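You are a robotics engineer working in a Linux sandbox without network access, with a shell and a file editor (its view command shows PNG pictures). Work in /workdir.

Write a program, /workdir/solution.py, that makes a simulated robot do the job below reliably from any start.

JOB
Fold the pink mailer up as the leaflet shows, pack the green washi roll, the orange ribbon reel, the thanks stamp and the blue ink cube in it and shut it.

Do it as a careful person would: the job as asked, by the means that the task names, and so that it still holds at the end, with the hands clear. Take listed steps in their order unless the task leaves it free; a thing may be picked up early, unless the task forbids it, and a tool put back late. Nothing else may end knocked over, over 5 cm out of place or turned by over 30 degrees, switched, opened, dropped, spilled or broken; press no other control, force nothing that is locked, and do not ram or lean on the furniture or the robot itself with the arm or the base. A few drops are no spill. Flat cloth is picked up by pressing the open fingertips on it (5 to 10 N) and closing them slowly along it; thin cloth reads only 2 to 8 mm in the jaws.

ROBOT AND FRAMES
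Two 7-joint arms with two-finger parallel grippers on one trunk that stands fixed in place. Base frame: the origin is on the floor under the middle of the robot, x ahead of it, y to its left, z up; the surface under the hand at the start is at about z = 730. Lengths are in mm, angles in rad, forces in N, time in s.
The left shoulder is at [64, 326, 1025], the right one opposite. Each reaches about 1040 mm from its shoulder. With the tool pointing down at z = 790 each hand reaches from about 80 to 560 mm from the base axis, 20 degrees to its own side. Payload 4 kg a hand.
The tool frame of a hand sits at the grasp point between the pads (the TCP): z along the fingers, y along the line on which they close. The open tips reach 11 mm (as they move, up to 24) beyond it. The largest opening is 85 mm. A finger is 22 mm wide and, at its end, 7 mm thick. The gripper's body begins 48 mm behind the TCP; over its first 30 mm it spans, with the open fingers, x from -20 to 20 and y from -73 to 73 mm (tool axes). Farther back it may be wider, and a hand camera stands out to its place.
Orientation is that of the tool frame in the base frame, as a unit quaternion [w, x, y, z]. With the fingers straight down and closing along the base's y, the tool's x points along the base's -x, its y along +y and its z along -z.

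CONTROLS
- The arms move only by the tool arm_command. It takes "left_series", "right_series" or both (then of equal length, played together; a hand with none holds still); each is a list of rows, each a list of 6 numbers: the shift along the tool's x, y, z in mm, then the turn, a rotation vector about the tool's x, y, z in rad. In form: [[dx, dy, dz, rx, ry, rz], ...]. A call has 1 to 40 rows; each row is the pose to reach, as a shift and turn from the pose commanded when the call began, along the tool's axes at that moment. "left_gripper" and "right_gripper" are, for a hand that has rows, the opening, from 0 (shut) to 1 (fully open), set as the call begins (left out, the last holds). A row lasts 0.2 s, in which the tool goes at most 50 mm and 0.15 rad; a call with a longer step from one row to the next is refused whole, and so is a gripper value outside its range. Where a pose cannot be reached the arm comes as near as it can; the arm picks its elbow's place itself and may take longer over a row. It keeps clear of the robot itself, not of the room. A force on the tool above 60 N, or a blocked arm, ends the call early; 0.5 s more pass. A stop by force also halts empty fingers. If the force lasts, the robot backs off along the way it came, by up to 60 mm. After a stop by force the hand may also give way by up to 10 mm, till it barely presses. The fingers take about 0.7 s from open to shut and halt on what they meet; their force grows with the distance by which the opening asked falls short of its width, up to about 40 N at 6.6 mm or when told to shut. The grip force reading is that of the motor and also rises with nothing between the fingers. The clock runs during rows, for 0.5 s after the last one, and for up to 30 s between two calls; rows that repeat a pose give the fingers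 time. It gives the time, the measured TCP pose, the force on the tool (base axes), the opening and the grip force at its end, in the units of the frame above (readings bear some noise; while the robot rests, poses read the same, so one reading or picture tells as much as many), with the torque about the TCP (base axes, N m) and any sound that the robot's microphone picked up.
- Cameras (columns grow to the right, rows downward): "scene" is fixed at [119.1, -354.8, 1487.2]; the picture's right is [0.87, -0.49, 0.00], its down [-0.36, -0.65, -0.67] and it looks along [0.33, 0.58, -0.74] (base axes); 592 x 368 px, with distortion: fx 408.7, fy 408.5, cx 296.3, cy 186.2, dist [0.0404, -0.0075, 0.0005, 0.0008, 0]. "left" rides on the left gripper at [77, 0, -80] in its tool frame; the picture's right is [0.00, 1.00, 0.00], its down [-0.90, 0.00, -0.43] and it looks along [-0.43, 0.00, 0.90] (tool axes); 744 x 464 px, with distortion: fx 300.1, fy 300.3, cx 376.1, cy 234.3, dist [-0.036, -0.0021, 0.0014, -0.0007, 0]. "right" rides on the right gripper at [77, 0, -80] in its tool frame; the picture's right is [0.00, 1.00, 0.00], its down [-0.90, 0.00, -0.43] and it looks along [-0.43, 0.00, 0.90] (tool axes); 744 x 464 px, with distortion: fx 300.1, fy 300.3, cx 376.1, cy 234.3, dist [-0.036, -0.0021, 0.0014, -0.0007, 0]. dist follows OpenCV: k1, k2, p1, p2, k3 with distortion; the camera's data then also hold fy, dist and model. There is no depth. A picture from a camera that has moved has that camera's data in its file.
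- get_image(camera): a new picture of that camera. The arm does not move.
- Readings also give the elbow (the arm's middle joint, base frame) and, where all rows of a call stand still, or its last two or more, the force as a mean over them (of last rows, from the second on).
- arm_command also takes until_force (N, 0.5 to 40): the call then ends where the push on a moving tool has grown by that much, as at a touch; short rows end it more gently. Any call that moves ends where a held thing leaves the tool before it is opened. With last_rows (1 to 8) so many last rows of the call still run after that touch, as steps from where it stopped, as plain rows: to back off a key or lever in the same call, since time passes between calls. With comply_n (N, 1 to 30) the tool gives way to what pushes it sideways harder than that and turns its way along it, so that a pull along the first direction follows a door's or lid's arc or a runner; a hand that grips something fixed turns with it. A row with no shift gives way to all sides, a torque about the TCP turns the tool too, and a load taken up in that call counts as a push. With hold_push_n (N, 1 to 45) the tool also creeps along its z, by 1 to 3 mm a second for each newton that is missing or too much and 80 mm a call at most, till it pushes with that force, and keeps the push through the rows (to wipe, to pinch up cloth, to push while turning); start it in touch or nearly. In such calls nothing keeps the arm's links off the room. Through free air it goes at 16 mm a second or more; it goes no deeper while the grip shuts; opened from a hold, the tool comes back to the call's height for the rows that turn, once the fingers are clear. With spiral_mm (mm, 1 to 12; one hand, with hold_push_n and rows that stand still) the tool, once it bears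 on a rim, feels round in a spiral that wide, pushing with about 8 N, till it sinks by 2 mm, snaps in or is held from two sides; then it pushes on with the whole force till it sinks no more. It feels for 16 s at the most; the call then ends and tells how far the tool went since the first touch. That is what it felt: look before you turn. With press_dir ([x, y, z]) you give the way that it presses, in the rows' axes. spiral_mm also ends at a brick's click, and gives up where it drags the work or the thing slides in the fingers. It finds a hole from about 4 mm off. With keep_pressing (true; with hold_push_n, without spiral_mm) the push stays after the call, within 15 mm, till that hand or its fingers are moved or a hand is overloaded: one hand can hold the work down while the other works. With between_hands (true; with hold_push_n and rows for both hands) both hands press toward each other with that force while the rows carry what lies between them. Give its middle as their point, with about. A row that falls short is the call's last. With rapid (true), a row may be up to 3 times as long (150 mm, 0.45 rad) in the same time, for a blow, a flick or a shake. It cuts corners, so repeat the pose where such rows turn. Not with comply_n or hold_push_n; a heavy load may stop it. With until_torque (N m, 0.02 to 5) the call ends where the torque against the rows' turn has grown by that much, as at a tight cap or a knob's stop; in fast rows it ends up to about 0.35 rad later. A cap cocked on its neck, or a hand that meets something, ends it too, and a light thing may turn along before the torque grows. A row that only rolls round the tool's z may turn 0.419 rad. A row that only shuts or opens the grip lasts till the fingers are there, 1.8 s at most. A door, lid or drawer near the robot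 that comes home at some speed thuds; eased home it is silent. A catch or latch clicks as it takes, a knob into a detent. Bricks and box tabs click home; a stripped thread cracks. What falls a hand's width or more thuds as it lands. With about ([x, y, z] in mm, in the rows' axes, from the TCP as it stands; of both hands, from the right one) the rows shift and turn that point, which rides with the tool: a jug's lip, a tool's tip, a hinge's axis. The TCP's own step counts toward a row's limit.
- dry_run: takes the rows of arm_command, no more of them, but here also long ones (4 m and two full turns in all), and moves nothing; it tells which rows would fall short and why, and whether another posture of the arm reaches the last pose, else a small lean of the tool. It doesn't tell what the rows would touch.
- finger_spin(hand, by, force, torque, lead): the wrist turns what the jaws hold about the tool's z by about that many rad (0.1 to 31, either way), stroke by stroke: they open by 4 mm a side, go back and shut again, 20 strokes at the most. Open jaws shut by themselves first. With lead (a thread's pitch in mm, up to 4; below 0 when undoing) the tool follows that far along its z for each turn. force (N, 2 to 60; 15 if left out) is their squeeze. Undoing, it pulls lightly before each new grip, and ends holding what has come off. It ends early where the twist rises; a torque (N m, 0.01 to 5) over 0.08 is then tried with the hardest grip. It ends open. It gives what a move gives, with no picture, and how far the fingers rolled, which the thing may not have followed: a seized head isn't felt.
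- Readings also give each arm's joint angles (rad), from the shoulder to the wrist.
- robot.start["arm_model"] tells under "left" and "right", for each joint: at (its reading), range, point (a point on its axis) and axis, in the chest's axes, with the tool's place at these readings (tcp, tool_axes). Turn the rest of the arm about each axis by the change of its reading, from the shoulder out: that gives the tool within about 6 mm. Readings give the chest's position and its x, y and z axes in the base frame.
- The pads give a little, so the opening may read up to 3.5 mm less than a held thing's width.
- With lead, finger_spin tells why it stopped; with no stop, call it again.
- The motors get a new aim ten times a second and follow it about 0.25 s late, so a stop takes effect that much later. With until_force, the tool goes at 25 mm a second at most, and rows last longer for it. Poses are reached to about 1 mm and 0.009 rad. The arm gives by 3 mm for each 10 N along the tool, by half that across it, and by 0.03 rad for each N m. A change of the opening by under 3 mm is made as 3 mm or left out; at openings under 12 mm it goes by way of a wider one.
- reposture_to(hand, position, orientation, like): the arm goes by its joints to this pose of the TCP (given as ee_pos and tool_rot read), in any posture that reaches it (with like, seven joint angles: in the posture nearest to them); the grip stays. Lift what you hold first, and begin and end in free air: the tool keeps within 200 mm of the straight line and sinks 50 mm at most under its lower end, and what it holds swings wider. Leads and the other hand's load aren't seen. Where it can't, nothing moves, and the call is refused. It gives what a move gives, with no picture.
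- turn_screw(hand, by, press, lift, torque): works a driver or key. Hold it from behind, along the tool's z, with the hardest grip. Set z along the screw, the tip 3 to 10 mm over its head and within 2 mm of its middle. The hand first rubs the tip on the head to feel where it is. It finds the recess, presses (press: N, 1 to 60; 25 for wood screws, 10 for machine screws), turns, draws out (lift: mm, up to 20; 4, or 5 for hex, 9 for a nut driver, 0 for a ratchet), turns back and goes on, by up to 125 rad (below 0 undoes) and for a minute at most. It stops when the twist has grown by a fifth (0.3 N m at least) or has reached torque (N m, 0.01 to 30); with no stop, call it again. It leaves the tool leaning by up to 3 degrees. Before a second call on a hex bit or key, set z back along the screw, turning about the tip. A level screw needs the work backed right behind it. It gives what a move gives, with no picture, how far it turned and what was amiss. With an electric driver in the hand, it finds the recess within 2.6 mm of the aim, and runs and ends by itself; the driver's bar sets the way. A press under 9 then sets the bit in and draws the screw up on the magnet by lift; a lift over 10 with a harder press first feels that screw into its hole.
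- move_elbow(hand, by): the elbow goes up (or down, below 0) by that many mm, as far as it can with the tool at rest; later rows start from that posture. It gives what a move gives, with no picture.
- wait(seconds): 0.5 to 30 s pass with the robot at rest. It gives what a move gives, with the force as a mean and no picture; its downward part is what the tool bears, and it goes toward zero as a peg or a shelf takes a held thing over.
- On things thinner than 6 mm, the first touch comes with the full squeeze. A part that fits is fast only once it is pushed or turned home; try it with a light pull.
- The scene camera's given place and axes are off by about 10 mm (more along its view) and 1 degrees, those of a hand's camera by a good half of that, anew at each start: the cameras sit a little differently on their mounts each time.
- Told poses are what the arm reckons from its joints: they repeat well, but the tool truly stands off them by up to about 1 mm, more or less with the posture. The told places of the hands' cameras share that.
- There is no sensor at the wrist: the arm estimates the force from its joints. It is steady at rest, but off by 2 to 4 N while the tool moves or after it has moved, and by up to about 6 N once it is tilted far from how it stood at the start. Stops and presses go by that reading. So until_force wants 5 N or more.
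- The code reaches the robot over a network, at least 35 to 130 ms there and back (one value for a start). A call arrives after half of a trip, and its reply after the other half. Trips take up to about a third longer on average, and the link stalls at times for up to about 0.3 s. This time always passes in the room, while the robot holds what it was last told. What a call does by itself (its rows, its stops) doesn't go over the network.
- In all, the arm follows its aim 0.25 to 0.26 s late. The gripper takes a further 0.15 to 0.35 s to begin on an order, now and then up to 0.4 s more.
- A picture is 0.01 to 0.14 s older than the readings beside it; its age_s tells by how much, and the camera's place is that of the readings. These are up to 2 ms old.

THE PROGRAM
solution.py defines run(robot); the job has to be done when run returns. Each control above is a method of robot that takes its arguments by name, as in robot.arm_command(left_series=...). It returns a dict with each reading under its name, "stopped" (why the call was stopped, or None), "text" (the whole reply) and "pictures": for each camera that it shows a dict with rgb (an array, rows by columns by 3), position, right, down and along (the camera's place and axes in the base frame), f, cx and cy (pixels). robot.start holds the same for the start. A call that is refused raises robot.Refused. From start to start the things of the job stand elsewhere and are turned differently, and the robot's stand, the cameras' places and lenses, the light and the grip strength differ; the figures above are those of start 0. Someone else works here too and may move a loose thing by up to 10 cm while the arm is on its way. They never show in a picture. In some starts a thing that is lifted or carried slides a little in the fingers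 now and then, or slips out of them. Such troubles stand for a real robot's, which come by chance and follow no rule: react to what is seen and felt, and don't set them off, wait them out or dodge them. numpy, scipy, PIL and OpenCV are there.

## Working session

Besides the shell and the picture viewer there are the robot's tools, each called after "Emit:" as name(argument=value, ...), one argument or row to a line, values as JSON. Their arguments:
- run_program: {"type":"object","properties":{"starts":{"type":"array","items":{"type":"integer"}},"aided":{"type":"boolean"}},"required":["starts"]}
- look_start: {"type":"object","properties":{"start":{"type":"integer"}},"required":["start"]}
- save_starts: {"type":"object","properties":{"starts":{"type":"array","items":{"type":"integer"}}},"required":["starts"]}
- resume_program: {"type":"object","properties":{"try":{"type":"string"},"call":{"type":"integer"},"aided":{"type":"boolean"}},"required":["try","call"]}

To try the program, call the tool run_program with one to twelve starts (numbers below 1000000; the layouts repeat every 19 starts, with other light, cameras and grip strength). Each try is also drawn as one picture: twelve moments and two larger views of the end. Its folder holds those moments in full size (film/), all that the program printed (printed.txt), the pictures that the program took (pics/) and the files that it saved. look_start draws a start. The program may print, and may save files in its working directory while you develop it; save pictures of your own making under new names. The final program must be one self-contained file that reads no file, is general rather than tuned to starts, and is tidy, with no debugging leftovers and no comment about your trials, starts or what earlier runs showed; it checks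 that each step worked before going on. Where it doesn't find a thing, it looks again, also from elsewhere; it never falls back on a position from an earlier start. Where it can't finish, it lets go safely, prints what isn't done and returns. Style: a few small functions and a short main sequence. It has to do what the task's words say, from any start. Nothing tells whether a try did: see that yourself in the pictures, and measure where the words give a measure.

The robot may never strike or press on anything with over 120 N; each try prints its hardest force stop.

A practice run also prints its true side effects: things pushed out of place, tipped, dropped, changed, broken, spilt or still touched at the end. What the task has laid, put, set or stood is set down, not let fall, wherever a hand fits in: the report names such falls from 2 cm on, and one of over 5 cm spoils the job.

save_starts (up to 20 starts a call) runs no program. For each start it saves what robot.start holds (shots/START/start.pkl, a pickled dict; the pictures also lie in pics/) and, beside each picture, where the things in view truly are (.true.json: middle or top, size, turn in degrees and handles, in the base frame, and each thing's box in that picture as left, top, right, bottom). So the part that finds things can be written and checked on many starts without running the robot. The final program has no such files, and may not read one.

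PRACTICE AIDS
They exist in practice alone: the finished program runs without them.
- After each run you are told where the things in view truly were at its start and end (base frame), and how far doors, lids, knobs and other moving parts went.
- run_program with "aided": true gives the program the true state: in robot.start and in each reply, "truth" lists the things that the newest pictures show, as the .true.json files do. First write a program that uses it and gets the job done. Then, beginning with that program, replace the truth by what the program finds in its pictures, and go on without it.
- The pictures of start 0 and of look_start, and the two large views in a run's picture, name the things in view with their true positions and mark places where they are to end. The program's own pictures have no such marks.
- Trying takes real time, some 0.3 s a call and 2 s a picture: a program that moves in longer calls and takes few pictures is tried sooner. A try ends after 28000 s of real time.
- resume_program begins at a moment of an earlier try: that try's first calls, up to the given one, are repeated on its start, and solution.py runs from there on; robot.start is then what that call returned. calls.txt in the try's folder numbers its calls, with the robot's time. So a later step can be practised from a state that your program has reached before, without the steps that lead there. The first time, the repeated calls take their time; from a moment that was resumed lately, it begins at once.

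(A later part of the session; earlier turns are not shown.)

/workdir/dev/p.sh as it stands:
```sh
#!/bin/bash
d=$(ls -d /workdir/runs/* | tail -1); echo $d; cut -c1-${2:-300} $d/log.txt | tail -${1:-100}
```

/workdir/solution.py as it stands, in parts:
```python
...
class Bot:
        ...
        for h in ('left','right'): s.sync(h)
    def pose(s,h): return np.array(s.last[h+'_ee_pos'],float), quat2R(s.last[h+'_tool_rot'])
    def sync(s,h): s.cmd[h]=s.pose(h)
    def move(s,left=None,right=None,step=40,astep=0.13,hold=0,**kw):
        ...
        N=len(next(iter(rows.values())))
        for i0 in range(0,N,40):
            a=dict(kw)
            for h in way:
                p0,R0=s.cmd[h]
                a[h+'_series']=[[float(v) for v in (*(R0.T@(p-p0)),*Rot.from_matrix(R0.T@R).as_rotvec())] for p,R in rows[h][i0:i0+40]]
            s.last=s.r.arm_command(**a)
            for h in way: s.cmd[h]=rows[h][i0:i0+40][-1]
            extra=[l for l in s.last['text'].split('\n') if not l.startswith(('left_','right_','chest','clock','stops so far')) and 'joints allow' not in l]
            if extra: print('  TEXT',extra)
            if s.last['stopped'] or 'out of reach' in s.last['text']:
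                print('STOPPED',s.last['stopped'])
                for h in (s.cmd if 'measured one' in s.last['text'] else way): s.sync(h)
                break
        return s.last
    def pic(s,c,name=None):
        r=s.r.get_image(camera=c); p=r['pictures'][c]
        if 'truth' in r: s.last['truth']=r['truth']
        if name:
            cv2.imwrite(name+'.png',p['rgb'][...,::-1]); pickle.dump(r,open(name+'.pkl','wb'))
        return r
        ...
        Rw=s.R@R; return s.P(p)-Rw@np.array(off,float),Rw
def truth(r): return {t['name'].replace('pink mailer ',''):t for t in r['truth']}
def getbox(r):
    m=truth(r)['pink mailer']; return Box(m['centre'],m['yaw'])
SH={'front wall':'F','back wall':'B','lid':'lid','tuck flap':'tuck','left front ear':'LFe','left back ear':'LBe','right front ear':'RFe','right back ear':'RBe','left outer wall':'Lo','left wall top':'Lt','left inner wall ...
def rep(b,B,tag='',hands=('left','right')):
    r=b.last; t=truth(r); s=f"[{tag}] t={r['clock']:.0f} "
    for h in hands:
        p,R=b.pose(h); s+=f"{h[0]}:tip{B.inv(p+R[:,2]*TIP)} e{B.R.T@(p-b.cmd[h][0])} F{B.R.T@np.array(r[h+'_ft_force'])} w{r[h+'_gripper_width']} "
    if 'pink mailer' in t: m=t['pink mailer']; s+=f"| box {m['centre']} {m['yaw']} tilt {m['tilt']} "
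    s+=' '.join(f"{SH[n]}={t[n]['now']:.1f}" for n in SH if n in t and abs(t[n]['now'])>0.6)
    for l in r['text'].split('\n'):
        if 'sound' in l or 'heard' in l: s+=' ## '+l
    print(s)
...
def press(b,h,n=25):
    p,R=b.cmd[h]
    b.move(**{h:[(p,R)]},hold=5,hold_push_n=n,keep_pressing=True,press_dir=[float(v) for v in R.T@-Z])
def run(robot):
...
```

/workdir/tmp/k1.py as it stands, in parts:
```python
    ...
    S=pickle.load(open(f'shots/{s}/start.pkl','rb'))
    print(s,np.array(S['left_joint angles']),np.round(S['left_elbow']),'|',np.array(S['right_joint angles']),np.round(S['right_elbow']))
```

```bash
cd /workdir; cat > dev/lib1.py <<'E'
import numpy as np, cv2, pickle
from scipy.spatial.transform import Rotation as Rot
np.set_printoptions(precision=1, suppress=True, linewidth=200)
X, Y, Z = np.eye(3)
TIP = 24.0
HANDS = ('left', 'right')
DOWN = np.diag([-1.0, 1, -1])
def rot(axis, deg): return Rot.from_rotvec(np.array(axis, float) * np.radians(deg)).as_matrix()
def sin(d): return np.sin(np.radians(d))
def cos(d): return np.cos(np.radians(d))
def axes(pose):
    """pose = tip x, y, z, camera heading, lean toward x, lean toward y (deg)"""
    return rot([-pose[5], pose[4], 0], 1) @ rot(Z, pose[3] - 180) @ DOWN
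def tcp(pose): return pose[:3] - TIP * axes(pose)[:, 2]
def pose_of(p, R, near):
    up = -R[:, 2]; s = np.hypot(up[0], up[1])
    lean = up[:2] / max(s, 1e-9) * np.degrees(np.arctan2(s, up[2]))
    cam = rot([-lean[1], lean[0], 0], -1) @ R[:, 0]
    head = np.degrees(np.arctan2(cam[1], cam[0]))
    return np.r_[p + TIP * R[:, 2], near + (head - near + 180) % 360 - 180, lean]
class Box:
    def __init__(s, x, y, yaw): s.o = np.array([x, y, 730.]); s.yaw = yaw; s.R = rot(Z, yaw)
    def __call__(s, p, head, lean=(0, 0), off=(0, 0, 0)):
        pose = np.r_[s.o + s.R @ np.array(p, float), head + s.yaw, s.R[:2, :2] @ np.array(lean, float)]
        pose[:3] -= axes(pose) @ np.array(off, float)
        return pose
    def inv(s, p): return s.R.T @ (np.array(p, float) - s.o)
class Bot:
    def __init__(s, robot):
        s.r = robot; s.last = robot.start; s.cmd = {}
        for h in HANDS:
            s.cmd[h] = np.array([0, 0, 0, 45 + np.degrees(s.last[h + '_joint angles'][6]) * .8, 0, 0]); s.sync(h)
    def read(s, h):
        w, x, y, z = s.last[h + '_tool_rot']
        return pose_of(np.array(s.last[h + '_ee_pos'], float), Rot.from_quat([x, y, z, w]).as_matrix(), s.cmd[h][3])
    def sync(s, h): s.cmd[h] = s.read(h)
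    def force(s, h): return np.array(s.last[h + '_ft_force'], float)
    def posture(s, h, pose, like):
        x, y, z, w = Rot.from_matrix(axes(pose)).as_quat()
        s.last = s.r.reposture_to(hand=h, position=tcp(pose).tolist(), orientation=[w, x, y, z], like=like)
        s.cmd[h] = pose; s.sync(h)
    def move(s, step=40, astep=7.5, hold=0, **kw):
        way = {h: np.atleast_2d(np.array(kw.pop(h), float)) for h in HANDS if h in kw}
        rows = {h: [s.cmd[h]] for h in way}
        for k in range(max(len(w) for w in way.values())):
            ends = {h: (rows[h][-1], w[min(k, len(w) - 1)]) for h, w in way.items()}
            n = 1
            for a, b in ends.values():
                turn = np.linalg.norm(b[4:] - a[4:]); roll = abs(b[3] - a[3])
                n = max(n, (np.linalg.norm(b[:3] - a[:3]) + .42 * turn) / step, np.hypot(turn, roll) / astep)
            n = int(np.ceil(n - 1e-6))
            for h, (a, b) in ends.items(): rows[h] += [a + (b - a) * i / n for i in range(1, n + 1)]
        for h in way: rows[h] = rows[h][1:] + [rows[h][-1]] * hold
        for i0 in range(0, len(next(iter(rows.values()))), 40):
            a = dict(kw)
            for h in way:
                p0, R0 = tcp(s.cmd[h]), axes(s.cmd[h])
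                a[h + '_series'] = [np.r_[R0.T @ (tcp(q) - p0), Rot.from_matrix(R0.T @ axes(q)).as_rotvec()].tolist() for q in rows[h][i0:i0 + 40]]
                if 'press_dir' in kw: a['press_dir'] = (R0.T @ kw['press_dir']).tolist()
            s.last = s.r.arm_command(**a)
            for h in way: s.cmd[h] = rows[h][i0:i0 + 40][-1]
            extra = [l for l in s.last['text'].split('\n') if not l.startswith(('left_', 'right_', 'chest', 'clock', 'stops so far')) and 'joints allow' not in l]
            if extra: print('  TEXT', extra)
            if s.last['stopped'] or 'out of reach' in s.last['text']:
                print('STOPPED', s.last['stopped'])
                for h in (HANDS if 'measured one' in s.last['text'] else way): s.sync(h)
                return False
        return True
    def shift(s, h, d): return s.cmd[h] + np.r_[d, 0, 0, 0]
    def pic(s, c, name=None):
        r = s.r.get_image(camera=c); p = r['pictures'][c]
        if 'truth' in r: s.last['truth'] = r['truth']
        if name:
            cv2.imwrite(name + '.png', p['rgb'][..., ::-1]); pickle.dump(r, open(name + '.pkl', 'wb'))
        return r
def truth(r): return {t['name'].replace('pink mailer ', ''): t for t in r['truth']}
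def getbox(b):
    T = truth(b.last); m = T['pink mailer']; return Box(m['centre'][0], m['centre'][1], m['yaw'] + 90)
SH = {'front wall': 'F', 'back wall': 'B', 'lid': 'lid', 'tuck flap': 'tuck', 'left front ear': 'LFe', 'left back ear': 'LBe', 'right front ear': 'RFe', 'right back ear': 'RBe', 'left outer wall': 'Lo', 'left wall top': 'Lt', 'left inner wall': 'Li', 'right outer wall': 'Ro', 'right wall top': 'Rt', 'right inner wall': 'Ri', 'left lid wing': 'Lw', 'right lid wing': 'Rw'}
def ang(b, k): return truth(b.last)[[n for n in SH if SH[n] == k][0]]['now']
_prev = {}
def rep(b, B, tag='', hands=HANDS, joints=False):
    r = b.last; t = truth(r); s = f"[{tag}] t={r['clock']:.0f} "
    for h in hands:
        q = b.read(h); f = lambda v: ','.join(f'{x:.0f}' for x in v)
        s += f"{h[0]}:({f(B.inv(q[:3]))}) e({f(B.R.T @ (q[:3] - b.cmd[h][:3]))}) F({f(B.R.T @ b.force(h))}) "
        if r[h + '_gripper_width'] > 2: s += f"w{r[h + '_gripper_width']:.0f} "
        if joints: s += f"q{np.array(r[h + '_joint angles'])} "
    if 'pink mailer' in t: m = t['pink mailer']; s += f"| box({f(B.inv(m['centre']))}) y{m['yaw'] + 90 - B.yaw:.0f} t{m['tilt']} "
    for n in SH:
        if n in t and abs(t[n]['now'] - _prev.get(n, 0)) > 0.7: s += f"{SH[n]}={t[n]['now']:.0f} "; _prev[n] = t[n]['now']
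    print(s)
_log = open('log.txt', 'w')
def print(*a):
    _log.write(' '.join(str(x) for x in a) + '\n'); _log.flush()
def press(b, h, n=25, back=0.6):
    """hold the blank down; the push is turned a little toward the leaning hand so that it does not shove"""
    lean = b.cmd[h][4:] * back
    b.move(**{h: b.cmd[h]}, hold=5, hold_push_n=n, keep_pressing=True, press_dir=rot([lean[1], -lean[0], 0], 1) @ -Z)
def release(b, h, up=30):
    b.move(**{h: b.shift(h, up * Z)}); b.sync(h)
E
cat > dev/e1.py <<'E'
def run(robot):
    b=Bot(robot); B=getbox(b); print(B.o,B.yaw,b.cmd)
    b.posture('left',np.array([450,330,980,90,0,0.]),[0,.4,0,1.5,0,1.3,1.5]); rep(b,B,'pl',['left'],True)
    b.posture('right',np.array([400,-100,980,120,0,0.]),[0,.4,0,1.5,0,1.3,1.5]); rep(b,B,'pr',['right'],True)
    b.move(left=[B([10,-25,100],0,(25,0)),B([10,-25,9],0,(25,0))],right=[B([-140,-30,150],90),B([-140,-30,20],90)],left_gripper=0,right_gripper=0); rep(b,B,'near',joints=True)
    press(b,'left',26,0.3); rep(b,B,'held')
    def arc(th,bite=0): return B([-64-62.5*cos(th),-30,62.5*sin(th)-bite],90,off=(0,-6.5,0))
    b.move(right=B([-136,-30,-0.7],90),step=10); rep(b,B,'down')
    b.move(right=b.cmd['right'],hold=8,hold_push_n=12,press_dir=B.R@X); rep(b,B,'push')
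    b.cmd['right']=arc(0,.7)
    for ths in ((1,2,3,4,6,8),(10,13,16,20),(24,28,32,36,40),(44,48,52,56)):
        b.move(right=[arc(t,.7) for t in ths],hold_push_n=12,press_dir=B.R@X); rep(b,B,f'th{ths[-1]}')
    b.move(right=b.shift('right',B.R@[-45,0,0]),step=15); b.sync('right'); rep(b,B,'off')
    B=getbox(b); th0=ang(b,'F')
    if th0<20: return
    b.move(right=arc(th0,20)+np.r_[B.R@[-14,0,0],0,0,0]); rep(b,B,'rebite')
    for ths in (np.linspace(th0,70,6),(75,80,85,90)):
        b.move(right=[arc(t,20)+np.r_[B.R@[-3,0,0],0,0,0] for t in ths]); rep(b,B,f'th{ths[-1]}')
    for u in (-55,-50,-45):
        b.move(right=B([u,-30,45],90,off=(0,-6.5,0)),step=5); rep(b,B,f'u{u}')
    b.move(right=B([-90,-30,45],90),step=10); rep(b,B,'rest')
E
cat dev/lib1.py dev/e1.py > solution.py; python3 -c "
import sys; sys.path.insert(0,'dev'); import os; os.chdir('tmp')
exec(open('../dev/lib1.py').read().replace('def print','def pr'))
p=np.array([0,0,0,90,0,0.]); print(axes(p)); p=np.array([0,0,0,0,25,0.]); print(axes(p), pose_of(tcp(p),axes(p),0)); print(rot([0,-10,0],1)@-Z*10)"
```

```text
[[-0.  1.  0.]
 [ 1.  0.  0.]
 [ 0.  0. -1.]]
[[ 0.9  0.  -0.4]
 [ 0.  -1.   0. ]
 [-0.4 -0.  -0.9]] [ 0.  0.  0.  0. 25. -0.]
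[ 1.7  0.  -9.8]
```

```bash
cd /workdir; sed -i 's/off=(0,-6.5,0)/off=(0,6.5,0)/g' dev/e1.py; cat dev/lib1.py dev/e1.py > solution.py
```

```text
(no output)
```

Emit:
run_program(
  starts=[0,9,17],
  aided=true,
)

```text
start 0: the program ran to its end; ended at 31 s after 11 calls; force stops 0; side effects: swap box is still touched; picture: runs/012_start0/film.png
truly, at the start (base frame, mm): pink mailer middle [412.0, 252.0, 731.0], turned -63.0 degrees; green washi roll middle [314.0, -5.0, 743.0], turned 75.0 degrees; pink mailer inside top [416.0, 254.0, 733.0], turned -63.0 degrees; orange ribbon reel middle [387.0, -114.0, 743.0], turned -125.0 degrees; thanks stamp middle [291.0, -88.0, 743.0], turned -99.0 degrees; blue ink cube middle [410.0, -31.0, 743.0], turned -111.0 degrees; pink mailer back wall middle [497.0, 296.0, 731.0], turned to -0.0 degrees (shut 90.0, open 0.0); teal t-shirt middle [588.0, -250.0, 763.0], its own corners (two of the hem, then the upper outer ends) [[509.0, -197.0, 732.0], [684.0, -177.0, 735.0], [655.0, -245.0, 731.0], [566.0, -253.0, 731.0]], the middle of its top edge [652.0, -267.0, 732.0], 18% lying open; pink mailer right back ear middle [553.0, 185.0, 731.0], turned to 0.0 degrees (shut 90.0, open 0.0); pink mailer lid middle [581.0, 338.0, 731.0], turned to -0.0 degrees (shut 90.0, open 0.0); pink mailer right outer wall middle [472.0, 136.0, 731.0], turned to 0.0 degrees (shut 90.0, open 0.0); pink mailer left back ear middle [439.0, 405.0, 731.0], turned to 0.0 degrees (shut 90.0, open 0.0); pink mailer left outer wall middle [353.0, 367.0, 731.0], turned to 0.0 degrees (shut 90.0, open 0.0); pink mailer front wall middle [328.0, 208.0, 731.0], turned to 0.0 degrees (shut 90.0, open 0.0); pink mailer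 right lid wing middle [632.0, 241.0, 731.0], turned to 0.0 degrees (shut 90.0, open 0.0); pink mailer right wall top middle [488.0, 105.0, 731.0], turned to 0.0 degrees (shut 90.0, open 0.0)
truly, at the end (base frame, mm): pink mailer middle [412.0, 252.0, 731.0], turned -63.0 degrees; green washi roll middle [314.0, -5.0, 743.0], turned 75.0 degrees; pink mailer inside top [416.0, 254.0, 733.0], turned -63.0 degrees; orange ribbon reel middle [387.0, -114.0, 743.0], turned -125.0 degrees; thanks stamp middle [291.0, -88.0, 743.0], turned -99.0 degrees; blue ink cube middle [410.0, -31.0, 743.0], turned -111.0 degrees; pink mailer front wall middle [328.0, 208.0, 731.0], turned to 0.0 degrees (shut 90.0, open 0.0); pink mailer back wall middle [497.0, 296.0, 731.0], turned to 0.0 degrees (shut 90.0, open 0.0); pink mailer right outer wall middle [472.0, 136.0, 731.0], turned to 0.0 degrees (shut 90.0, open 0.0); pink mailer right front ear middle [385.0, 99.0, 732.0], turned to 0.0 degrees (shut 90.0, open 0.0); pink mailer right back ear middle [553.0, 185.0, 731.0], turned to 0.0 degrees (shut 90.0, open 0.0); pink mailer right wall top middle [488.0, 105.0, 732.0], turned to -0.0 degrees (shut 90.0, open 0.0); pink mailer left outer wall middle [353.0, 367.0, 731.0], turned to 0.0 degrees (shut 90.0, open 0.0); pink mailer left front ear middle [272.0, 318.0, 732.0], turned to 0.0 degrees (shut 90.0, open 0.0); pink mailer left back ear middle [439.0, 405.0, 732.0], turned to 0.0 degrees (shut 90.0, open 0.0); pink mailer lid middle [581.0, 339.0, 732.0], turned to -0.0 degrees (shut 90.0, open 0.0)
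truly, parts that move: pink mailer back wall turns from 90 (shut) to 0 (open) degrees: -0 at the start, -0 to -0 on the way, 0 at the end; pink mailer right back ear turns from 90 (shut) to 0 (open) degrees: 0 at the start, 0 to 0 on the way, 0 at the end; pink mailer lid turns from 90 (shut) to 0 (open) degrees: -0 at the start, -0 to -0 on the way, -0 at the end; pink mailer right outer wall turns from 90 (shut) to 0 (open) degrees: 0 at the start, 0 to 0 on the way, 0 at the end; pink mailer left back ear turns from 90 (shut) to 0 (open) degrees: 0 at the start, 0 to 0 on the way, 0 at the end; pink mailer left outer wall turns from 90 (shut) to 0 (open) degrees: 0 at the start, 0 to 0 on the way, 0 at the end; pink mailer front wall turns from 90 (shut) to 0 (open) degrees: 0 at the start, 0 to 0 on the way, 0 at the end; pink mailer right lid wing turns from 90 (shut) to 0 (open) degrees: 0 at the start, 0 to 0 on the way, 0 at the end

start 9: the program ran to its end; ended at 53 s after 18 calls; force stops 0; side effects: swap box is still touched; swap box front is still touched; picture: runs/012_start9/film.png
truly, at the start (base frame, mm): pink mailer middle [407.0, 60.0, 731.0], turned -109.0 degrees; green washi roll middle [322.0, -369.0, 743.0], turned 170.0 degrees; pink mailer inside top [411.0, 59.0, 733.0], turned -109.0 degrees; orange ribbon reel middle [425.0, -286.0, 743.0], turned -30.0 degrees; thanks stamp middle [407.0, -384.0, 743.0], turned -4.0 degrees; blue ink cube middle [340.0, -271.0, 743.0], turned -16.0 degrees; pink mailer back wall middle [497.0, 29.0, 731.0], turned to -0.0 degrees (shut 90.0, open 0.0); pink mailer right back ear middle [455.0, -87.0, 731.0], turned to 0.0 degrees (shut 90.0, open 0.0); bamboo tray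 middle [373.0, -328.0, 737.0], turned -10.0 degrees; pink mailer right outer wall middle [364.0, -63.0, 731.0], turned to 0.0 degrees (shut 90.0, open 0.0); pink mailer lid middle [586.0, -2.0, 731.0], turned to -0.0 degrees (shut 90.0, open 0.0); pink mailer left back ear middle [536.0, 146.0, 731.0], turned to 0.0 degrees (shut 90.0, open 0.0); pink mailer right lid wing middle [551.0, -107.0, 731.0], turned to 0.0 degrees (shut 90.0, open 0.0); pink mailer right wall top middle [353.0, -96.0, 731.0], turned to 0.0 degrees (shut 90.0, open 0.0); pink mailer front wall middle [317.0, 91.0, 731.0], turned to 0.0 degrees (shut 90.0, open 0.0); pink mailer left outer wall middle [450.0, 183.0, 731.0], turned to 0.0 degrees (shut 90.0, open 0.0)
truly, at the end (base frame, mm): pink mailer middle [413.0, 57.0, 731.0], turned -109.0 degrees; green washi roll middle [322.0, -369.0, 743.0], turned 170.0 degrees; pink mailer inside top [417.0, 56.0, 733.0], turned -109.0 degrees; orange ribbon reel middle [425.0, -286.0, 743.0], turned -30.0 degrees; thanks stamp middle [407.0, -384.0, 743.0], turned -4.0 degrees; blue ink cube middle [340.0, -271.0, 743.0], turned -16.0 degrees; pink mailer front wall middle [347.0, 80.0, 762.0], turned to 79.0 degrees (shut 90.0, open 0.0); pink mailer back wall middle [504.0, 26.0, 731.0], turned to 0.0 degrees (shut 90.0, open 0.0); pink mailer right front ear middle [307.0, -37.0, 761.0], turned to 0.0 degrees (shut 90.0, open 0.0); pink mailer right outer wall middle [371.0, -66.0, 732.0], turned to 0.4 degrees (shut 90.0, open 0.0); pink mailer right back ear middle [462.0, -91.0, 732.0], turned to 0.0 degrees (shut 90.0, open 0.0); pink mailer right wall top middle [360.0, -99.0, 732.0], turned to -0.0 degrees (shut 90.0, open 0.0);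 pink mailer left outer wall middle [455.0, 180.0, 732.0], turned to 0.0 degrees (shut 90.0, open 0.0); pink mailer left front ear middle [387.0, 196.0, 761.0], turned to 0.0 degrees (shut 90.0, open 0.0); pink mailer left back ear middle [542.0, 143.0, 732.0], turned to 0.0 degrees (shut 90.0, open 0.0); pink mailer lid middle [592.0, -5.0, 732.0], turned to -0.0 degrees (shut 90.0, open 0.0)
truly, parts that move: pink mailer back wall turns from 90 (shut) to 0 (open) degrees: -0 at the start, -0 to -0 on the way, 0 at the end; pink mailer right back ear turns from 90 (shut) to 0 (open) degrees: 0 at the start, 0 to 0 on the way, 0 at the end; pink mailer right outer wall turns from 90 (shut) to 0 (open) degrees: 0 at the start, 0 to 0.4 on the way, 0.4 at the end; pink mailer lid turns from 90 (shut) to 0 (open) degrees: -0 at the start, -0 to -0 on the way, -0 at the end; pink mailer left back ear turns from 90 (shut) to 0 (open) degrees: 0 at the start, 0 to 0 on the way, 0 at the end; pink mailer right lid wing turns from 90 (shut) to 0 (open) degrees: 0 at the start, 0 to 0 on the way, 0 at the end; pink mailer right wall top turns from 90 (shut) to 0 (open) degrees: 0 at the start, 0 to 0 on the way, -0 at the end; pink mailer front wall turns from 90 (shut) to 0 (open) degrees: 0 at the start, 0 to 113.8 on the way, 79 at the end

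start 17: the program ran to its end; ended at 34 s after 11 calls; force stops 0; side effects: swap box is still touched; picture: runs/012_start17/film.png
truly, at the start (base frame, mm): pink mailer middle [503.0, 195.0, 732.0], turned -101.0 degrees; green washi roll middle [468.0, -145.0, 743.0], turned -6.0 degrees; pink mailer inside top [507.0, 194.0, 733.0], turned -101.0 degrees; orange ribbon reel middle [373.0, -236.0, 743.0], turned 154.0 degrees; thanks stamp middle [382.0, -136.0, 743.0], turned -180.0 degrees; blue ink cube middle [458.0, -244.0, 743.0], turned 168.0 degrees; bamboo tray middle [420.0, -190.0, 737.0], turned 174.0 degrees; teal t-shirt middle [688.0, -350.0, 763.0], its own corners (two of the hem, then the upper outer ends) [[609.0, -297.0, 732.0], [784.0, -277.0, 735.0], [755.0, -345.0, 731.0], [666.0, -353.0, 731.0]], the middle of its top edge [752.0, -367.0, 732.0], 18% lying open; pink mailer right outer wall middle [479.0, 67.0, 732.0], turned to -0.0 degrees (shut 90.0, open 0.0); pink mailer right front ear middle [387.0, 91.0, 732.0], turned to -0.0 degrees (shut 90.0, open 0.0); pink mailer right inner wall middle [466.0, -1.0, 732.0], turned to 0.0 degrees (shut 90.0, open 0.0); pink mailer right wall top middle [472.0, 33.0, 732.0], turned to 0.0 degrees (shut 90.0, open 0.0); pink mailer front wall middle [410.0, 213.0, 732.0], turned to -0.0 degrees (shut 90.0, open 0.0); pink mailer right back ear middle [572.0, 56.0, 731.0], turned to 0.0 degrees (shut 90.0, open 0.0); pink mailer back wall middle [597.0, 177.0, 731.0], turned to 0.0 degrees (shut 90.0, open 0.0); pink mailer left front ear middle [434.0, 334.0, 732.0], turned to -0.0 degrees (shut 90.0, open 0.0)
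truly, at the end (base frame, mm): pink mailer middle [507.0, 193.0, 731.0], turned -101.0 degrees; green washi roll middle [468.0, -145.0, 743.0], turned -6.0 degrees; pink mailer inside top [511.0, 193.0, 733.0], turned -101.0 degrees; orange ribbon reel middle [373.0, -236.0, 743.0], turned 154.0 degrees; thanks stamp middle [382.0, -136.0, 743.0], turned -180.0 degrees; blue ink cube middle [458.0, -244.0, 743.0], turned 168.0 degrees; pink mailer back wall middle [601.0, 175.0, 731.0], turned to 0.0 degrees (shut 90.0, open 0.0); pink mailer front wall middle [414.0, 211.0, 737.0], turned to 10.3 degrees (shut 90.0, open 0.0); pink mailer right outer wall middle [483.0, 66.0, 732.0], turned to 0.2 degrees (shut 90.0, open 0.0); pink mailer right front ear middle [392.0, 90.0, 737.0], turned to 0.1 degrees (shut 90.0, open 0.0); pink mailer right back ear middle [577.0, 54.0, 732.0], turned to 0.0 degrees (shut 90.0, open 0.0); pink mailer right wall top middle [476.0, 31.0, 732.0], turned to -0.0 degrees (shut 90.0, open 0.0); pink mailer left outer wall middle [532.0, 321.0, 732.0], turned to 0.0 degrees (shut 90.0, open 0.0); pink mailer left back ear middle [623.0, 297.0, 732.0], turned to 0.0 degrees (shut 90.0, open 0.0); pink mailer left front ear middle [438.0, 332.0, 737.0], turned to 0.0 degrees (shut 90.0, open 0.0); pink mailer lid middle [693.0, 158.0, 732.0], turned to 0.0 degrees (shut 90.0, open 0.0)
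truly, parts that move: pink mailer right outer wall turns from 90 (shut) to 0 (open) degrees: -0 at the start, -0 to 0.2 on the way, 0.2 at the end; pink mailer right front ear turns from 90 (shut) to 0 (open) degrees: -0 at the start, -0 to 0.1 on the way, 0.1 at the end; pink mailer right inner wall turns from 90 (shut) to 0 (open) degrees: 0 at the start, 0 to 0 on the way, 0 at the end; pink mailer right wall top turns from 90 (shut) to 0 (open) degrees: 0 at the start, 0 to 0 on the way, -0 at the end; pink mailer front wall turns from 90 (shut) to 0 (open) degrees: -0 at the start, -0 to 16.8 on the way, 10.3 at the end; pink mailer right back ear turns from 90 (shut) to 0 (open) degrees: 0 at the start, 0 to 0 on the way, 0 at the end; pink mailer back wall turns from 90 (shut) to 0 (open) degrees: 0 at the start, 0 to 0 on the way, 0 at the end; pink mailer left front ear turns from 90 (shut) to 0 (open) degrees: -0 at the start, -0 to -0 on the way, 0 at the end
```

```bash
cd /workdir; for d in $(ls -d runs/* | tail -3); do echo $d; cut -c1-220 $d/log.txt; done
```

```text
runs/012_start0
[412. 252. 730.] 27.0 {'left': array([472.3, 268.4, 996.6, 180. ,  -0. ,  -0. ]), 'right': array([534.4, -96.8, 993.3, 180. ,  -0.1,  -0. ])}
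[pl] t=9 l:(69,52,251) e(0,0,0) F(-0,-0,0) w85 q[ 1.   0.7  1.7  1.7 -0.7  1.5 -0.8] | box(0,0,1) y0 t0 
[pr] t=13 r:(-170,-308,250) e(0,0,0) F(2,2,2) w85 q[ 0.4  0.3 -0.3  1.6  0.1  1.2  1.4] | box(0,0,1) y0 t0 
[near] t=17 l:(12,-25,8) e(2,0,-1) F(-0,-0,-0) q[ 0.4  0.9  0.6  1.7 -0.7  1.2  0.1] r:(-140,-29,20) e(-0,1,0) F(2,1,-0) q[ 1.   0.9 -0.2  1.5  0.3  0.8  0.7] | box(0,0,1) y0 t0 
[held] t=19 l:(12,-25,7) e(2,-0,-2) F(-5,3,25) r:(-141,-30,21) e(-1,-0,1) F(3,1,-1) | box(0,0,1) y0 t0 
[down] t=20 l:(12,-25,7) e(2,-0,-2) F(-5,3,25) r:(-136,-30,0) e(-0,0,1) F(0,2,2) | box(0,0,1) y0 t0 
[push] t=22 l:(12,-25,7) e(2,-0,-2) F(-5,3,25) r:(-114,-29,3) e(22,1,3) F(-6,2,5) | box(0,0,1) y0 t0 
[th8] t=24 l:(12,-25,7) e(2,-0,-2) F(-5,3,25) r:(-95,-30,9) e(37,-0,1) F(-2,1,-1) | box(0,0,1) y0 t0 
[th20] t=26 l:(12,-25,7) e(2,-0,-2) F(-5,3,25) r:(-80,-30,22) e(49,0,1) F(1,1,-1) | box(0,0,1) y0 t0 
[th40] t=28 l:(12,-25,7) e(2,-0,-2) F(-5,3,25) r:(-50,-30,39) e(68,0,-0) F(-2,1,-1) | box(0,0,1) y0 t0 
  TEXT ["right hand out of reach, approached as far as the arm can: row 1 (row 1: the arm would meet the robot's body; short by 1.0 mm and 0.0 rad)"]
STOPPED None
[th56] t=30 l:(12,-25,7) e(2,-0,-2) F(-4,3,25) r:(-47,-29,42) e(0,0,0) F(-6,-0,-0) | box(0,0,1) y0 t0 
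[off] t=31 l:(12,-25,7) e(2,-0,-2) F(-5,3,26) r:(-90,-29,44) e(0,0,0) F(2,2,0) | box(0,0,1) y0 t0 
runs/012_start17
[503. 195. 730.] -11.0 {'left': array([ 445.5,  114.7, 1026.9,  180. ,   -0. ,   -0. ]), 'right': array([ 497. , -218.5,  948.2,  180. ,    0.2,    0.1])}
[pl] t=10 l:(-79,122,250) e(0,0,0) F(0,0,-0) w85 q[ 1.   0.7  1.7  1.8 -0.7  1.5 -0.8] | box(0,0,2) y0 t0 
[pr] t=14 r:(-45,-309,251) e(0,0,0) F(-1,-1,-1) w85 q[ 0.4  0.3 -0.3  1.6  0.1  1.2  1.4] | box(0,0,2) y0 t0 
[near] t=22 l:(11,-25,8) e(1,0,-1) F(0,-0,0) q[ 0.2  1.1 -0.3  1.2  0.2  1.4 -0.3] r:(-139,-29,20) e(1,1,0) F(-1,0,1) q[ 1.   1.  -0.1  1.2  0.1  1.   0.2] | box(0,0,2) y0 t0 
[held] t=23 l:(12,-24,7) e(2,1,-2) F(-10,2,25) r:(-140,-30,20) e(-0,0,-0) F(-1,-0,1) | box(0,0,1) y0 t0 
[down] t=24 l:(12,-24,7) e(2,1,-2) F(-9,2,25) r:(-136,-30,-0) e(0,0,1) F(-2,0,2) | box(0,0,1) y0 t0 
[push] t=27 l:(15,-24,7) e(5,1,-2) F(-5,2,25) r:(-130,-29,-0) e(6,1,0) F(-11,-2,4) | box(3,-0,1) y0 t0 
[th8] t=29 l:(16,-25,7) e(6,0,-2) F(-2,2,24) r:(-128,-30,5) e(4,0,-3) F(-10,2,-1) | box(4,-0,1) y0 t0 F=5 
[th20] t=30 l:(17,-25,6) e(7,0,-3) F(-1,1,25) r:(-125,-30,18) e(4,0,-3) F(-11,0,-2) | box(4,-1,1) y0 t0 F=17 
[th40] t=32 l:(17,-25,6) e(7,0,-3) F(-1,1,26) r:(-108,-30,39) e(10,-0,-1) F(-2,-1,-0) | box(4,-1,1) y0 t0 F=10 
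[th56] t=33 l:(17,-25,6) e(7,0,-3) F(-1,1,26) r:(-85,-30,51) e(21,0,-0) F(-3,-1,0) | box(4,-1,1) y0 t0 
[off] t=34 l:(17,-25,6) e(7,0,-3) F(-1,1,25) r:(-129,-30,50) e(0,0,0) F(-1,1,1) | box(4,-1,1) y0 t0 
runs/012_start9
[407.  60. 730.] -19.0 {'left': array([459.3,  21.7, 961.2, 180.2,  -0. ,  -0. ]), 'right': array([ 407.2, -471.7,  946.9, -180. ,   -0. ,   -0. ])}
[pl] t=10 l:(-47,269,250) e(0,0,0) F(1,-1,-2) w85 q[ 1.   0.7  1.7  1.7 -0.7  1.5 -0.8] | box(0,0,1) y0 t0 
[pr] t=22 r:(46,-154,250) e(0,0,0) F(0,1,0) w85 q[ 0.3  0.3 -0.3  1.7  0.1  1.2  1.4] | box(0,0,1) y0 t0 
[near] t=29 l:(11,-24,8) e(1,1,-1) F(2,-1,-3) q[ 0.6  1.  -0.   1.3 -0.1  1.3 -0.2] r:(-141,-28,20) e(-1,2,0) F(-0,2,1) q[ 1.   0.7 -0.1  1.8  0.2  0.6 -0. ] | box(0,0,1) y0 t0 
[held] t=31 l:(12,-24,7) e(2,1,-2) F(-8,1,27) r:(-141,-29,21) e(-1,1,1) F(-1,2,1) | box(0,0,1) y0 t0 
[down] t=32 l:(12,-24,7) e(2,1,-2) F(-6,1,25) r:(-136,-29,-0) e(-0,1,1) F(-1,1,1) | box(0,0,1) y0 t0 
[push] t=35 l:(17,-25,7) e(7,0,-2) F(-0,2,26) r:(-127,-29,0) e(9,1,1) F(-11,-1,2) | box(6,-1,1) y0 t0 
[th8] t=36 l:(18,-25,7) e(8,0,-2) F(1,2,26) r:(-125,-30,7) e(7,0,-1) F(-12,-0,-2) | box(7,-1,1) y0 t0 F=6 
[th20] t=38 l:(18,-25,6) e(8,-0,-3) F(1,2,26) r:(-122,-30,20) e(7,0,-1) F(-11,0,-0) | box(7,-1,1) y0 t0 F=18 
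[th40] t=40 l:(19,-25,6) e(9,-0,-3) F(1,1,26) r:(-111,-30,40) e(7,0,0) F(-9,-0,1) | box(7,-1,1) y0 t0 F=38 
[th56] t=41 l:(19,-25,6) e(9,-0,-3) F(1,2,26) r:(-98,-29,52) e(8,1,1) F(-8,-2,4) | box(7,-1,1) y0 t0 F=55 
[off] t=42 l:(19,-25,6) e(9,-0,-3) F(1,1,26) r:(-138,-29,52) e(0,0,0) F(-1,1,0) | box(7,-1,1) y0 t0 F=23 
[rebite] t=44 l:(12,-24,6) e(9,-0,-3) F(1,1,26) r:(-142,-31,4) e(-0,-1,-0) F(-1,1,1) | box(0,0,1) y0 t0 
[th70.0] t=45 l:(12,-24,6) e(9,-0,-3) F(1,1,26) r:(-98,-30,40) e(-3,-0,1) F(-6,0,3) | box(0,0,1) y0 t0 F=71 
[th90] t=47 l:(12,-24,6) e(9,-0,-3) F(1,1,26) r:(-76,-30,43) e(-2,-0,0) F(-5,1,2) | box(0,0,1) y0 t0 F=92 
[u-55] t=49 l:(12,-24,6) e(9,-0,-3) F(1,1,26) r:(-64,-31,44) e(-3,-1,-1) F(-6,1,-0) | box(0,0,1) y0 t0 F=104 
[u-50] t=50 l:(12,-24,6) e(9,-0,-3) F(1,1,26) r:(-59,-31,45) e(-3,-1,-0) F(-3,1,2) | box(0,0,1) y0 t0 F=110 
[u-45] t=52 l:(12,-24,6) e(9,-0,-3) F(1,1,26) r:(-55,-30,45) e(-3,-0,-0) F(-5,0,0) | box(0,0,1) y0 t0 F=114 
[rest] t=53 l:(12,-24,6) e(9,-0,-3) F(1,1,26) r:(-90,-30,45) e(-0,-0,0) F(-0,0,0) | box(0,0,1) y0 t0 F=79 
```

```bash
cd /workdir
cat > dev/e1.py <<'E'
def run(robot):
    b=Bot(robot); B=getbox(b); print(B.o,B.yaw)
    b.posture('left',np.array([450,330,980,45,0,0.]),[0,.4,0,1.5,0,1.3,1.0])
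    b.move(left=[B([20,-10,100],30,(20,15)),B([20,-10,9],30,(20,15))],right=[B([-140,-30,150],90),B([-140,-30,20],90)],left_gripper=0,right_gripper=0); rep(b,B,'near',joints=True)
    press(b,'left',28,0.2); rep(b,B,'held')
    for head,lean,dip in ((90,0,0),(90,0,7),(90,4,0),(90,4,7),(90,8,7),(90,4,12),(0,4,7),(45,3,7)):
        B=getbox(b)
        off={90:(0,6.5,0),0:(11,0,0),45:(11,6.5,0)}[head]
        P=lambda u,z:B([u,-30,z],head,(lean,0),off)
        b.move(right=[P(-133,15)]); b.move(right=[P(-133,-1.5)],step=8)
        z0=B.inv(b.read('right')[:3]+axes(b.read('right'))@off)[2]; f0=b.force('right')[2]
        b.move(right=[P(-117,-1.5)],step=4)
        b.move(right=[P(-117,-1.5-dip)],step=4); z1=B.inv(b.read('right')[:3]+axes(b.read('right'))@off)[2]; f1=B.R.T@b.force('right')
        out=''
        for z in (6,12,12):
            b.move(right=[P(-116,z)],step=4,hold=0 if out.count('|')<2 else 8)
            q=B.inv(b.read('right')[:3]+axes(b.read('right'))@off); th=ang(b,'F')
            out+=f"| th{th:.1f} bite {1.5+62.5*sin(th)-1.5*cos(th)-q[2]:.1f} F{B.R.T@b.force('right')} "
        print(head,lean,dip,f'z0 {z0:.1f} f {f0:.0f} z1 {z1:.1f} {f1}',out,B.inv(truth(b.last)['pink mailer']['centre']))
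        b.move(right=[P(-140,12)],step=10)
E
cat dev/lib1.py dev/e1.py > solution.py
```

```text
(no output)
```

Emit:
run_program(
  starts=[17],
  aided=true,
)

```text
start 17: the program ran to its end; ended at 101 s after 67 calls; force stops 0; side effects: swap box is still touched; picture: runs/013_start17/film.png
truly, at the start (base frame, mm): pink mailer middle [503.0, 195.0, 732.0], turned -101.0 degrees; green washi roll middle [468.0, -145.0, 743.0], turned -6.0 degrees; pink mailer inside top [507.0, 194.0, 733.0], turned -101.0 degrees; orange ribbon reel middle [373.0, -236.0, 743.0], turned 154.0 degrees; thanks stamp middle [382.0, -136.0, 743.0], turned -180.0 degrees; blue ink cube middle [458.0, -244.0, 743.0], turned 168.0 degrees; bamboo tray middle [420.0, -190.0, 737.0], turned 174.0 degrees; teal t-shirt middle [688.0, -350.0, 763.0], its own corners (two of the hem, then the upper outer ends) [[609.0, -297.0, 732.0], [784.0, -277.0, 735.0], [755.0, -345.0, 731.0], [666.0, -353.0, 731.0]], the middle of its top edge [752.0, -367.0, 732.0], 18% lying open; pink mailer right outer wall middle [479.0, 67.0, 732.0], turned to -0.0 degrees (shut 90.0, open 0.0); pink mailer right front ear middle [387.0, 91.0, 732.0], turned to -0.0 degrees (shut 90.0, open 0.0); pink mailer right inner wall middle [466.0, -1.0, 732.0], turned to 0.0 degrees (shut 90.0, open 0.0); pink mailer right wall top middle [472.0, 33.0, 732.0], turned to 0.0 degrees (shut 90.0, open 0.0); pink mailer front wall middle [410.0, 213.0, 732.0], turned to -0.0 degrees (shut 90.0, open 0.0); pink mailer right back ear middle [572.0, 56.0, 731.0], turned to 0.0 degrees (shut 90.0, open 0.0); pink mailer back wall middle [597.0, 177.0, 731.0], turned to 0.0 degrees (shut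 90.0, open 0.0); pink mailer left front ear middle [434.0, 334.0, 732.0], turned to -0.0 degrees (shut 90.0, open 0.0)
truly, at the end (base frame, mm): pink mailer middle [510.0, 193.0, 731.0], turned -100.0 degrees; green washi roll middle [468.0, -145.0, 743.0], turned -6.0 degrees; pink mailer inside top [514.0, 192.0, 733.0], turned -100.0 degrees; orange ribbon reel middle [373.0, -236.0, 743.0], turned 154.0 degrees; thanks stamp middle [382.0, -136.0, 743.0], turned -180.0 degrees; blue ink cube middle [458.0, -244.0, 743.0], turned 168.0 degrees; pink mailer back wall middle [604.0, 176.0, 731.0], turned to 0.0 degrees (shut 90.0, open 0.0); pink mailer front wall middle [416.0, 209.0, 731.0], turned to -0.0 degrees (shut 90.0, open 0.0); pink mailer right front ear middle [396.0, 88.0, 732.0], turned to 0.1 degrees (shut 90.0, open 0.0); pink mailer right outer wall middle [487.0, 65.0, 732.0], turned to 0.0 degrees (shut 90.0, open 0.0); pink mailer left outer wall middle [533.0, 321.0, 732.0], turned to 0.2 degrees (shut 90.0, open 0.0); pink mailer right back ear middle [581.0, 55.0, 732.0], turned to 0.0 degrees (shut 90.0, open 0.0); pink mailer left back ear middle [624.0, 298.0, 732.0], turned to 0.0 degrees (shut 90.0, open 0.0); pink mailer lid middle [697.0, 160.0, 732.0], turned to -0.0 degrees (shut 90.0, open 0.0); pink mailer right wall top middle [481.0, 31.0, 732.0], turned to 0.0 degrees (shut 90.0, open 0.0); pink mailer left front ear middle [439.0, 331.0, 732.0], turned to 0.0 degrees (shut 90.0, open 0.0)
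truly, parts that move: pink mailer right outer wall turns from 90 (shut) to 0 (open) degrees: -0 at the start, -0 to 0.2 on the way, 0 at the end; pink mailer right front ear turns from 90 (shut) to 0 (open) degrees: -0 at the start, -0 to 0.1 on the way, 0.1 at the end; pink mailer right inner wall turns from 90 (shut) to 0 (open) degrees: 0 at the start, 0 to 0 on the way, 0 at the end; pink mailer right wall top turns from 90 (shut) to 0 (open) degrees: 0 at the start, 0 to 0 on the way, 0 at the end; pink mailer front wall turns from 90 (shut) to 0 (open) degrees: -0 at the start, -0 to 9.7 on the way, -0 at the end; pink mailer right back ear turns from 90 (shut) to 0 (open) degrees: 0 at the start, 0 to 0 on the way, 0 at the end; pink mailer back wall turns from 90 (shut) to 0 (open) degrees: 0 at the start, 0 to 0 on the way, 0 at the end; pink mailer left front ear turns from 90 (shut) to 0 (open) degrees: -0 at the start, -0 to -0 on the way, 0 at the end
```

```bash
cd /workdir; dev/p.sh 30 260
```

```text
/workdir/runs/013_start17
[503. 195. 730.] -11.0
[near] t=15 l:(22,-8,9) e(2,2,-0) F(2,1,1) q[ 0.2  1.   0.1  1.3 -0.3  1.3 -0.3] r:(-140,-30,21) e(0,0,1) F(-2,1,2) q[ 0.9  1.  -0.3  1.2  0.3  1.   0.1] | box(0,0,2) y0 t0 
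[held] t=16 l:(22,-8,7) e(2,2,-2) F(-8,1,30) r:(-140,-30,21) e(-0,-0,1) F(-1,-0,1) | box(0,0,1) y0 t0 
90 0 0 z0 -0.6 f 4 z1 -0.4 [-11.9  -2.4   2.5] | th4.0 bite 0.4 F[-9.1 -1.3 -2.3] | th8.8 bite 0.3 F[-8.2 -1.5 -2.4] | th9.0 bite 0.3 F[-7.9 -1.6 -2.6]  [ 3.1 -0.4  1. ]
90 0 7 z0 -0.3 f 3 z1 -0.7 [-15.1  -6.7  15.6] | th4.1 bite 0.6 F[-10.6  -0.1  -0.9] | th9.2 bite 0.5 F[-10.3  -0.5  -1.9] | th9.2 bite 0.5 F[-10.3  -0.6  -1.9]  [2.  0.4 1. ]
90 4 0 z0 -0.8 f 4 z1 -0.7 [-12.5  -2.4   4.5] | th4.5 bite 0.7 F[-11.5  -1.2  -1.5] | th9.5 bite 0.5 F[-10.7   1.3  -2.8] | th9.5 bite 0.4 F[-10.7   0.9  -2.8]  [ 0.2 -1.   1. ]
90 4 7 z0 -0.7 f 2 z1 -0.7 [-13.9  -5.9  15.1] | th4.3 bite 0.8 F[-11.9  -0.6  -1.6] | th8.8 bite 0.8 F[-10.1  -0.5  -3. ] | th9.5 bite 0.8 F[-9.4  0.3 -2.8]  [1.  0.2 1. ]
90 8 7 z0 -1.0 f 2 z1 -1.2 [-15.   -7.5  14.7] | th4.1 bite 1.0 F[-12.8  -0.8  -0.9] | th9.6 bite 1.3 F[-11.5   0.9  -0.9] | th9.7 bite 1.3 F[-11.5   0.6  -1. ]  [0. 0. 1.]
90 4 12 z0 -0.7 f 4 z1 -0.9 [-16.5  -9.   23.3] | th4.0 bite 1.0 F[-12.8  -0.   -1.3] | th9.4 bite 1.0 F[-11.7   0.4  -2. ] | th9.4 bite 0.9 F[-11.7   0.4  -2. ]  [1.  0.2 1. ]
0 4 7 z0 -0.2 f 4 z1 -0.1 [-17.5  -7.8  17.4] | th3.0 bite 0.2 F[-15.6   0.3  -0.8] | th8.3 bite 0.2 F[-14.5   0.4  -2.3] | th8.3 bite 0.1 F[-14.4   0.3  -2.3]  [0. 0. 1.]
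45 3 7 z0 -0.5 f 4 z1 -0.4 [-14.1  -6.5  13.6] | th3.6 bite 0.8 F[-11.5  -1.   -2.6] | th8.5 bite 0.7 F[-11.1   0.4  -3.5] | th8.5 bite 0.6 F[-11.1   0.4  -3.4]  [0. 0. 1.]
```

```bash
cd /workdir; python3 - <<'E'
s=open('dev/lib1.py').read()
s=s.replace("""    def sync(s, h): s.cmd[h] = s.read(h)
""","""    def sync(s, h, loaded=False):
        s.cmd[h] = s.read(h)
        if loaded: s.cmd[h][:3] -= s.force(h) / [2, 2, 3]
""")
s=s.replace("""    def inv(s, p):""","""    def touch(s, p, push, head, lean=(0, 0)):
        \"\"\"pose in which the shut fingertips reach the plane through p that faces the push\"\"\"
        push = np.array(push, float); x, y, _ = np.abs(push @ axes([0, 0, 0, head, *lean]))
        return s(np.array(p, float) - push * (11 * x + 6.5 * y), head, lean)
    def turned(s, pose, point, axis, deg):
        Q = rot(s.R @ axis, deg); c = s.o + s.R @ np.array(point, float)
        return pose_of(c + Q @ (tcp(pose) - c), Q @ axes(pose), pose[3])
    def inv(s, p):""")
open('dev/lib1.py','w').write(s)
E
cat > dev/st.py <<'E'
def hold(b,B,h,p,head,lean,n=28,back=0.6,high=150):
    b.move(**{h:[B([p[0],p[1],high],head,lean),B([p[0],p[1],30],head,lean),B([p[0],p[1],10],head,lean)],h+'_gripper':0})
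    press(b,h,n,back)
def front_wall(b):
    B=getbox(b)
    b.posture('left',np.array([450,330,980,45,0,0.]),[0,.4,0,1.5,0,1.3,1.0])
    if b.cmd['right'][3]<0: b.posture('right',np.array([420,-150,980,120,0,0.]),[0,.4,0,1.5,0,1.3,1.5])
    H=lambda z:B([32,-10,z],30,(20,15))
    P=lambda u,z,lean=8:B([u,-30,z],90,(lean,0),(0,6.5,0))
    b.move(left=[H(100),H(10)],right=[P(-134,120),P(-134,15)],left_gripper=0,right_gripper=0)
    press(b,'left',28,0.2); rep(b,B,'held')
    b.move(right=[P(-134,2),P(-134,-1.5),P(-127,-1.5),P(-122,-1.5),P(-117,-1.5),P(-117,-1.5),P(-117,-5),P(-117,-9)],hold=1); rep(b,B,'dip')
    b.cmd['right'][:3]-=B.R@[9.5,0,0]
    b.move(right=[P(-64-62.5*cos(t),62.5*sin(t)-1,8-max(0,t-20)/3) for t in (-3,0,3,7,12,18,24,30,36,42,48,54,60)],hold_push_n=11,press_dir=B.R@X); b.sync('right',True); rep(b,B,'lift')
    B2=getbox(b); P=lambda u,z,lean=8:B2([u,-30,z],90,(lean,0),(0,6.5,0))
    b.move(right=[P(-75,53,-5),P(-62,48,-5),P(-64+42*np.tan(np.radians(25))+1,42,-5)],step=10); rep(b,B,'over')
    if TEST:
        p=b.cmd['right']
        for w in (0,10):
            if w: b.move(right=p,step=10); b.last=b.r.wait(seconds=w); rep(b,B,'again')
            b.move(right=P(-90,45,-5),step=15); rep(b,B,'rest')
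    b.move(right=[P(-90,45,-5),P(-85,100,-5)]); b.sync('right'); rep(b,B,'rest')
    release(b,'left',120)
def back_wall(b):
    B=getbox(b)
    G=lambda B,z:B([-64,-25,z],90,(0,-25))
    b.move(right=[G(B,95),G(B,20)],right_gripper=0.55,left=[B([150,200,170],0,(5,25))]); 
    b.move(right=G(B,20),right_gripper=0,hold=3); rep(b,B,'grip')
    C=Box(max(B.o[0]-40,350),min(B.o[1]+55,305),0)
    b.move(right=[G(Box(C.o[0],C.o[1],B.yaw),20.5),G(C,20.5)],step=20,astep=4); rep(b,C,'dragged'); B=C
    lean=(10,60)
    U=lambda u,v,z:B([u,v,z],0,lean)
    b.move(right=[B.turned(G(B,21),[-64,0,0],Y,-t) for t in (10,20,30)],left=[U(190,200,120),U(190,200,60),U(190,185,30)]); rep(b,B,'tilted',joints=True)
    b.move(left=U(190,112,30),step=25); rep(b,B,'under')
    b.move(right=[B.turned(G(B,21),[-64,0,0],Y,-t) for t in (20,10)]); rep(b,B,'laid')
    b.move(right=b.cmd['right'],right_gripper=0.55,hold=2); rep(b,B,'let go')
    b.move(right=b.shift('right',90*Z))
    hold(b,B,'right',(-36,-70),180,(0,-42),high=110); rep(b,B,'held',joints=True)
    def S(t):
        k=np.clip((t-20)/60,0,1)
        return B([64+128*cos(t),112-35*np.clip((t-55)/35,0,1),128*sin(t)],0,(10+10*k,60-18*k))
    for ts in ((20,30,40,50),(60,70,80,90),(100,110),(115,)):
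        b.move(left=[S(t) for t in ts]); rep(b,B,f'swing{ts[-1]}')
    b.move(left=[S(t) for t in (100,85,70)]+[B([130,190,120],0,(20,42))]); rep(b,B,'rest')
def ears(b,s):
    B=getbox(b); h='left' if s>0 else 'right'
    head=90*s
    for e in (1,-1):
        def E(f,z=32,r=42):
            d=np.array([-e*sin(f),s*cos(f),0]); n=np.array([-e*cos(f),-s*sin(f),0])
            lean=(-12*min(max(f,0),90)/90*e,s*(45 if e>0 else 25))
            return B.touch(np.array([e*64,s*93.5,z])+r*d-1.5*n,n,head,lean)
        start=E(-30); start[:3]+=B.R@[0,s*8,0]
        out=start.copy(); out[:3]+=B.R@[0,s*(60 if e>0 else 0),70]
        b.move(**{h:[out,start]+[E(f) for f in range(-15,116,13)]}); rep(b,B,f'ear{s}{e}',joints=True)
        b.move(**{h:[E(95),E(70),B([e*20,s*170,110],head,(0,s*35))]}); rep(b,B,'rest',[])
def all_ears(b):
    ears(b,1)
    release(b,'right',120); B=getbox(b)
    hold(b,B,'left',(-10,25),150,(-8,20),20); rep(b,B,'held',joints=True)
    ears(b,-1)
    release(b,'left',120)
E
cat > dev/e1.py <<'E'
TEST=1
def run(robot):
    b=Bot(robot)
    front_wall(b); back_wall(b); all_ears(b)
    for i,x in enumerate((350,550)):
        b.move(left=np.array([x,380,930,-90,0,-40.])); b.pic('left',f'room{i}')
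E
cat dev/lib1.py dev/st.py dev/e1.py > solution.py
```

```text
(no output)
```

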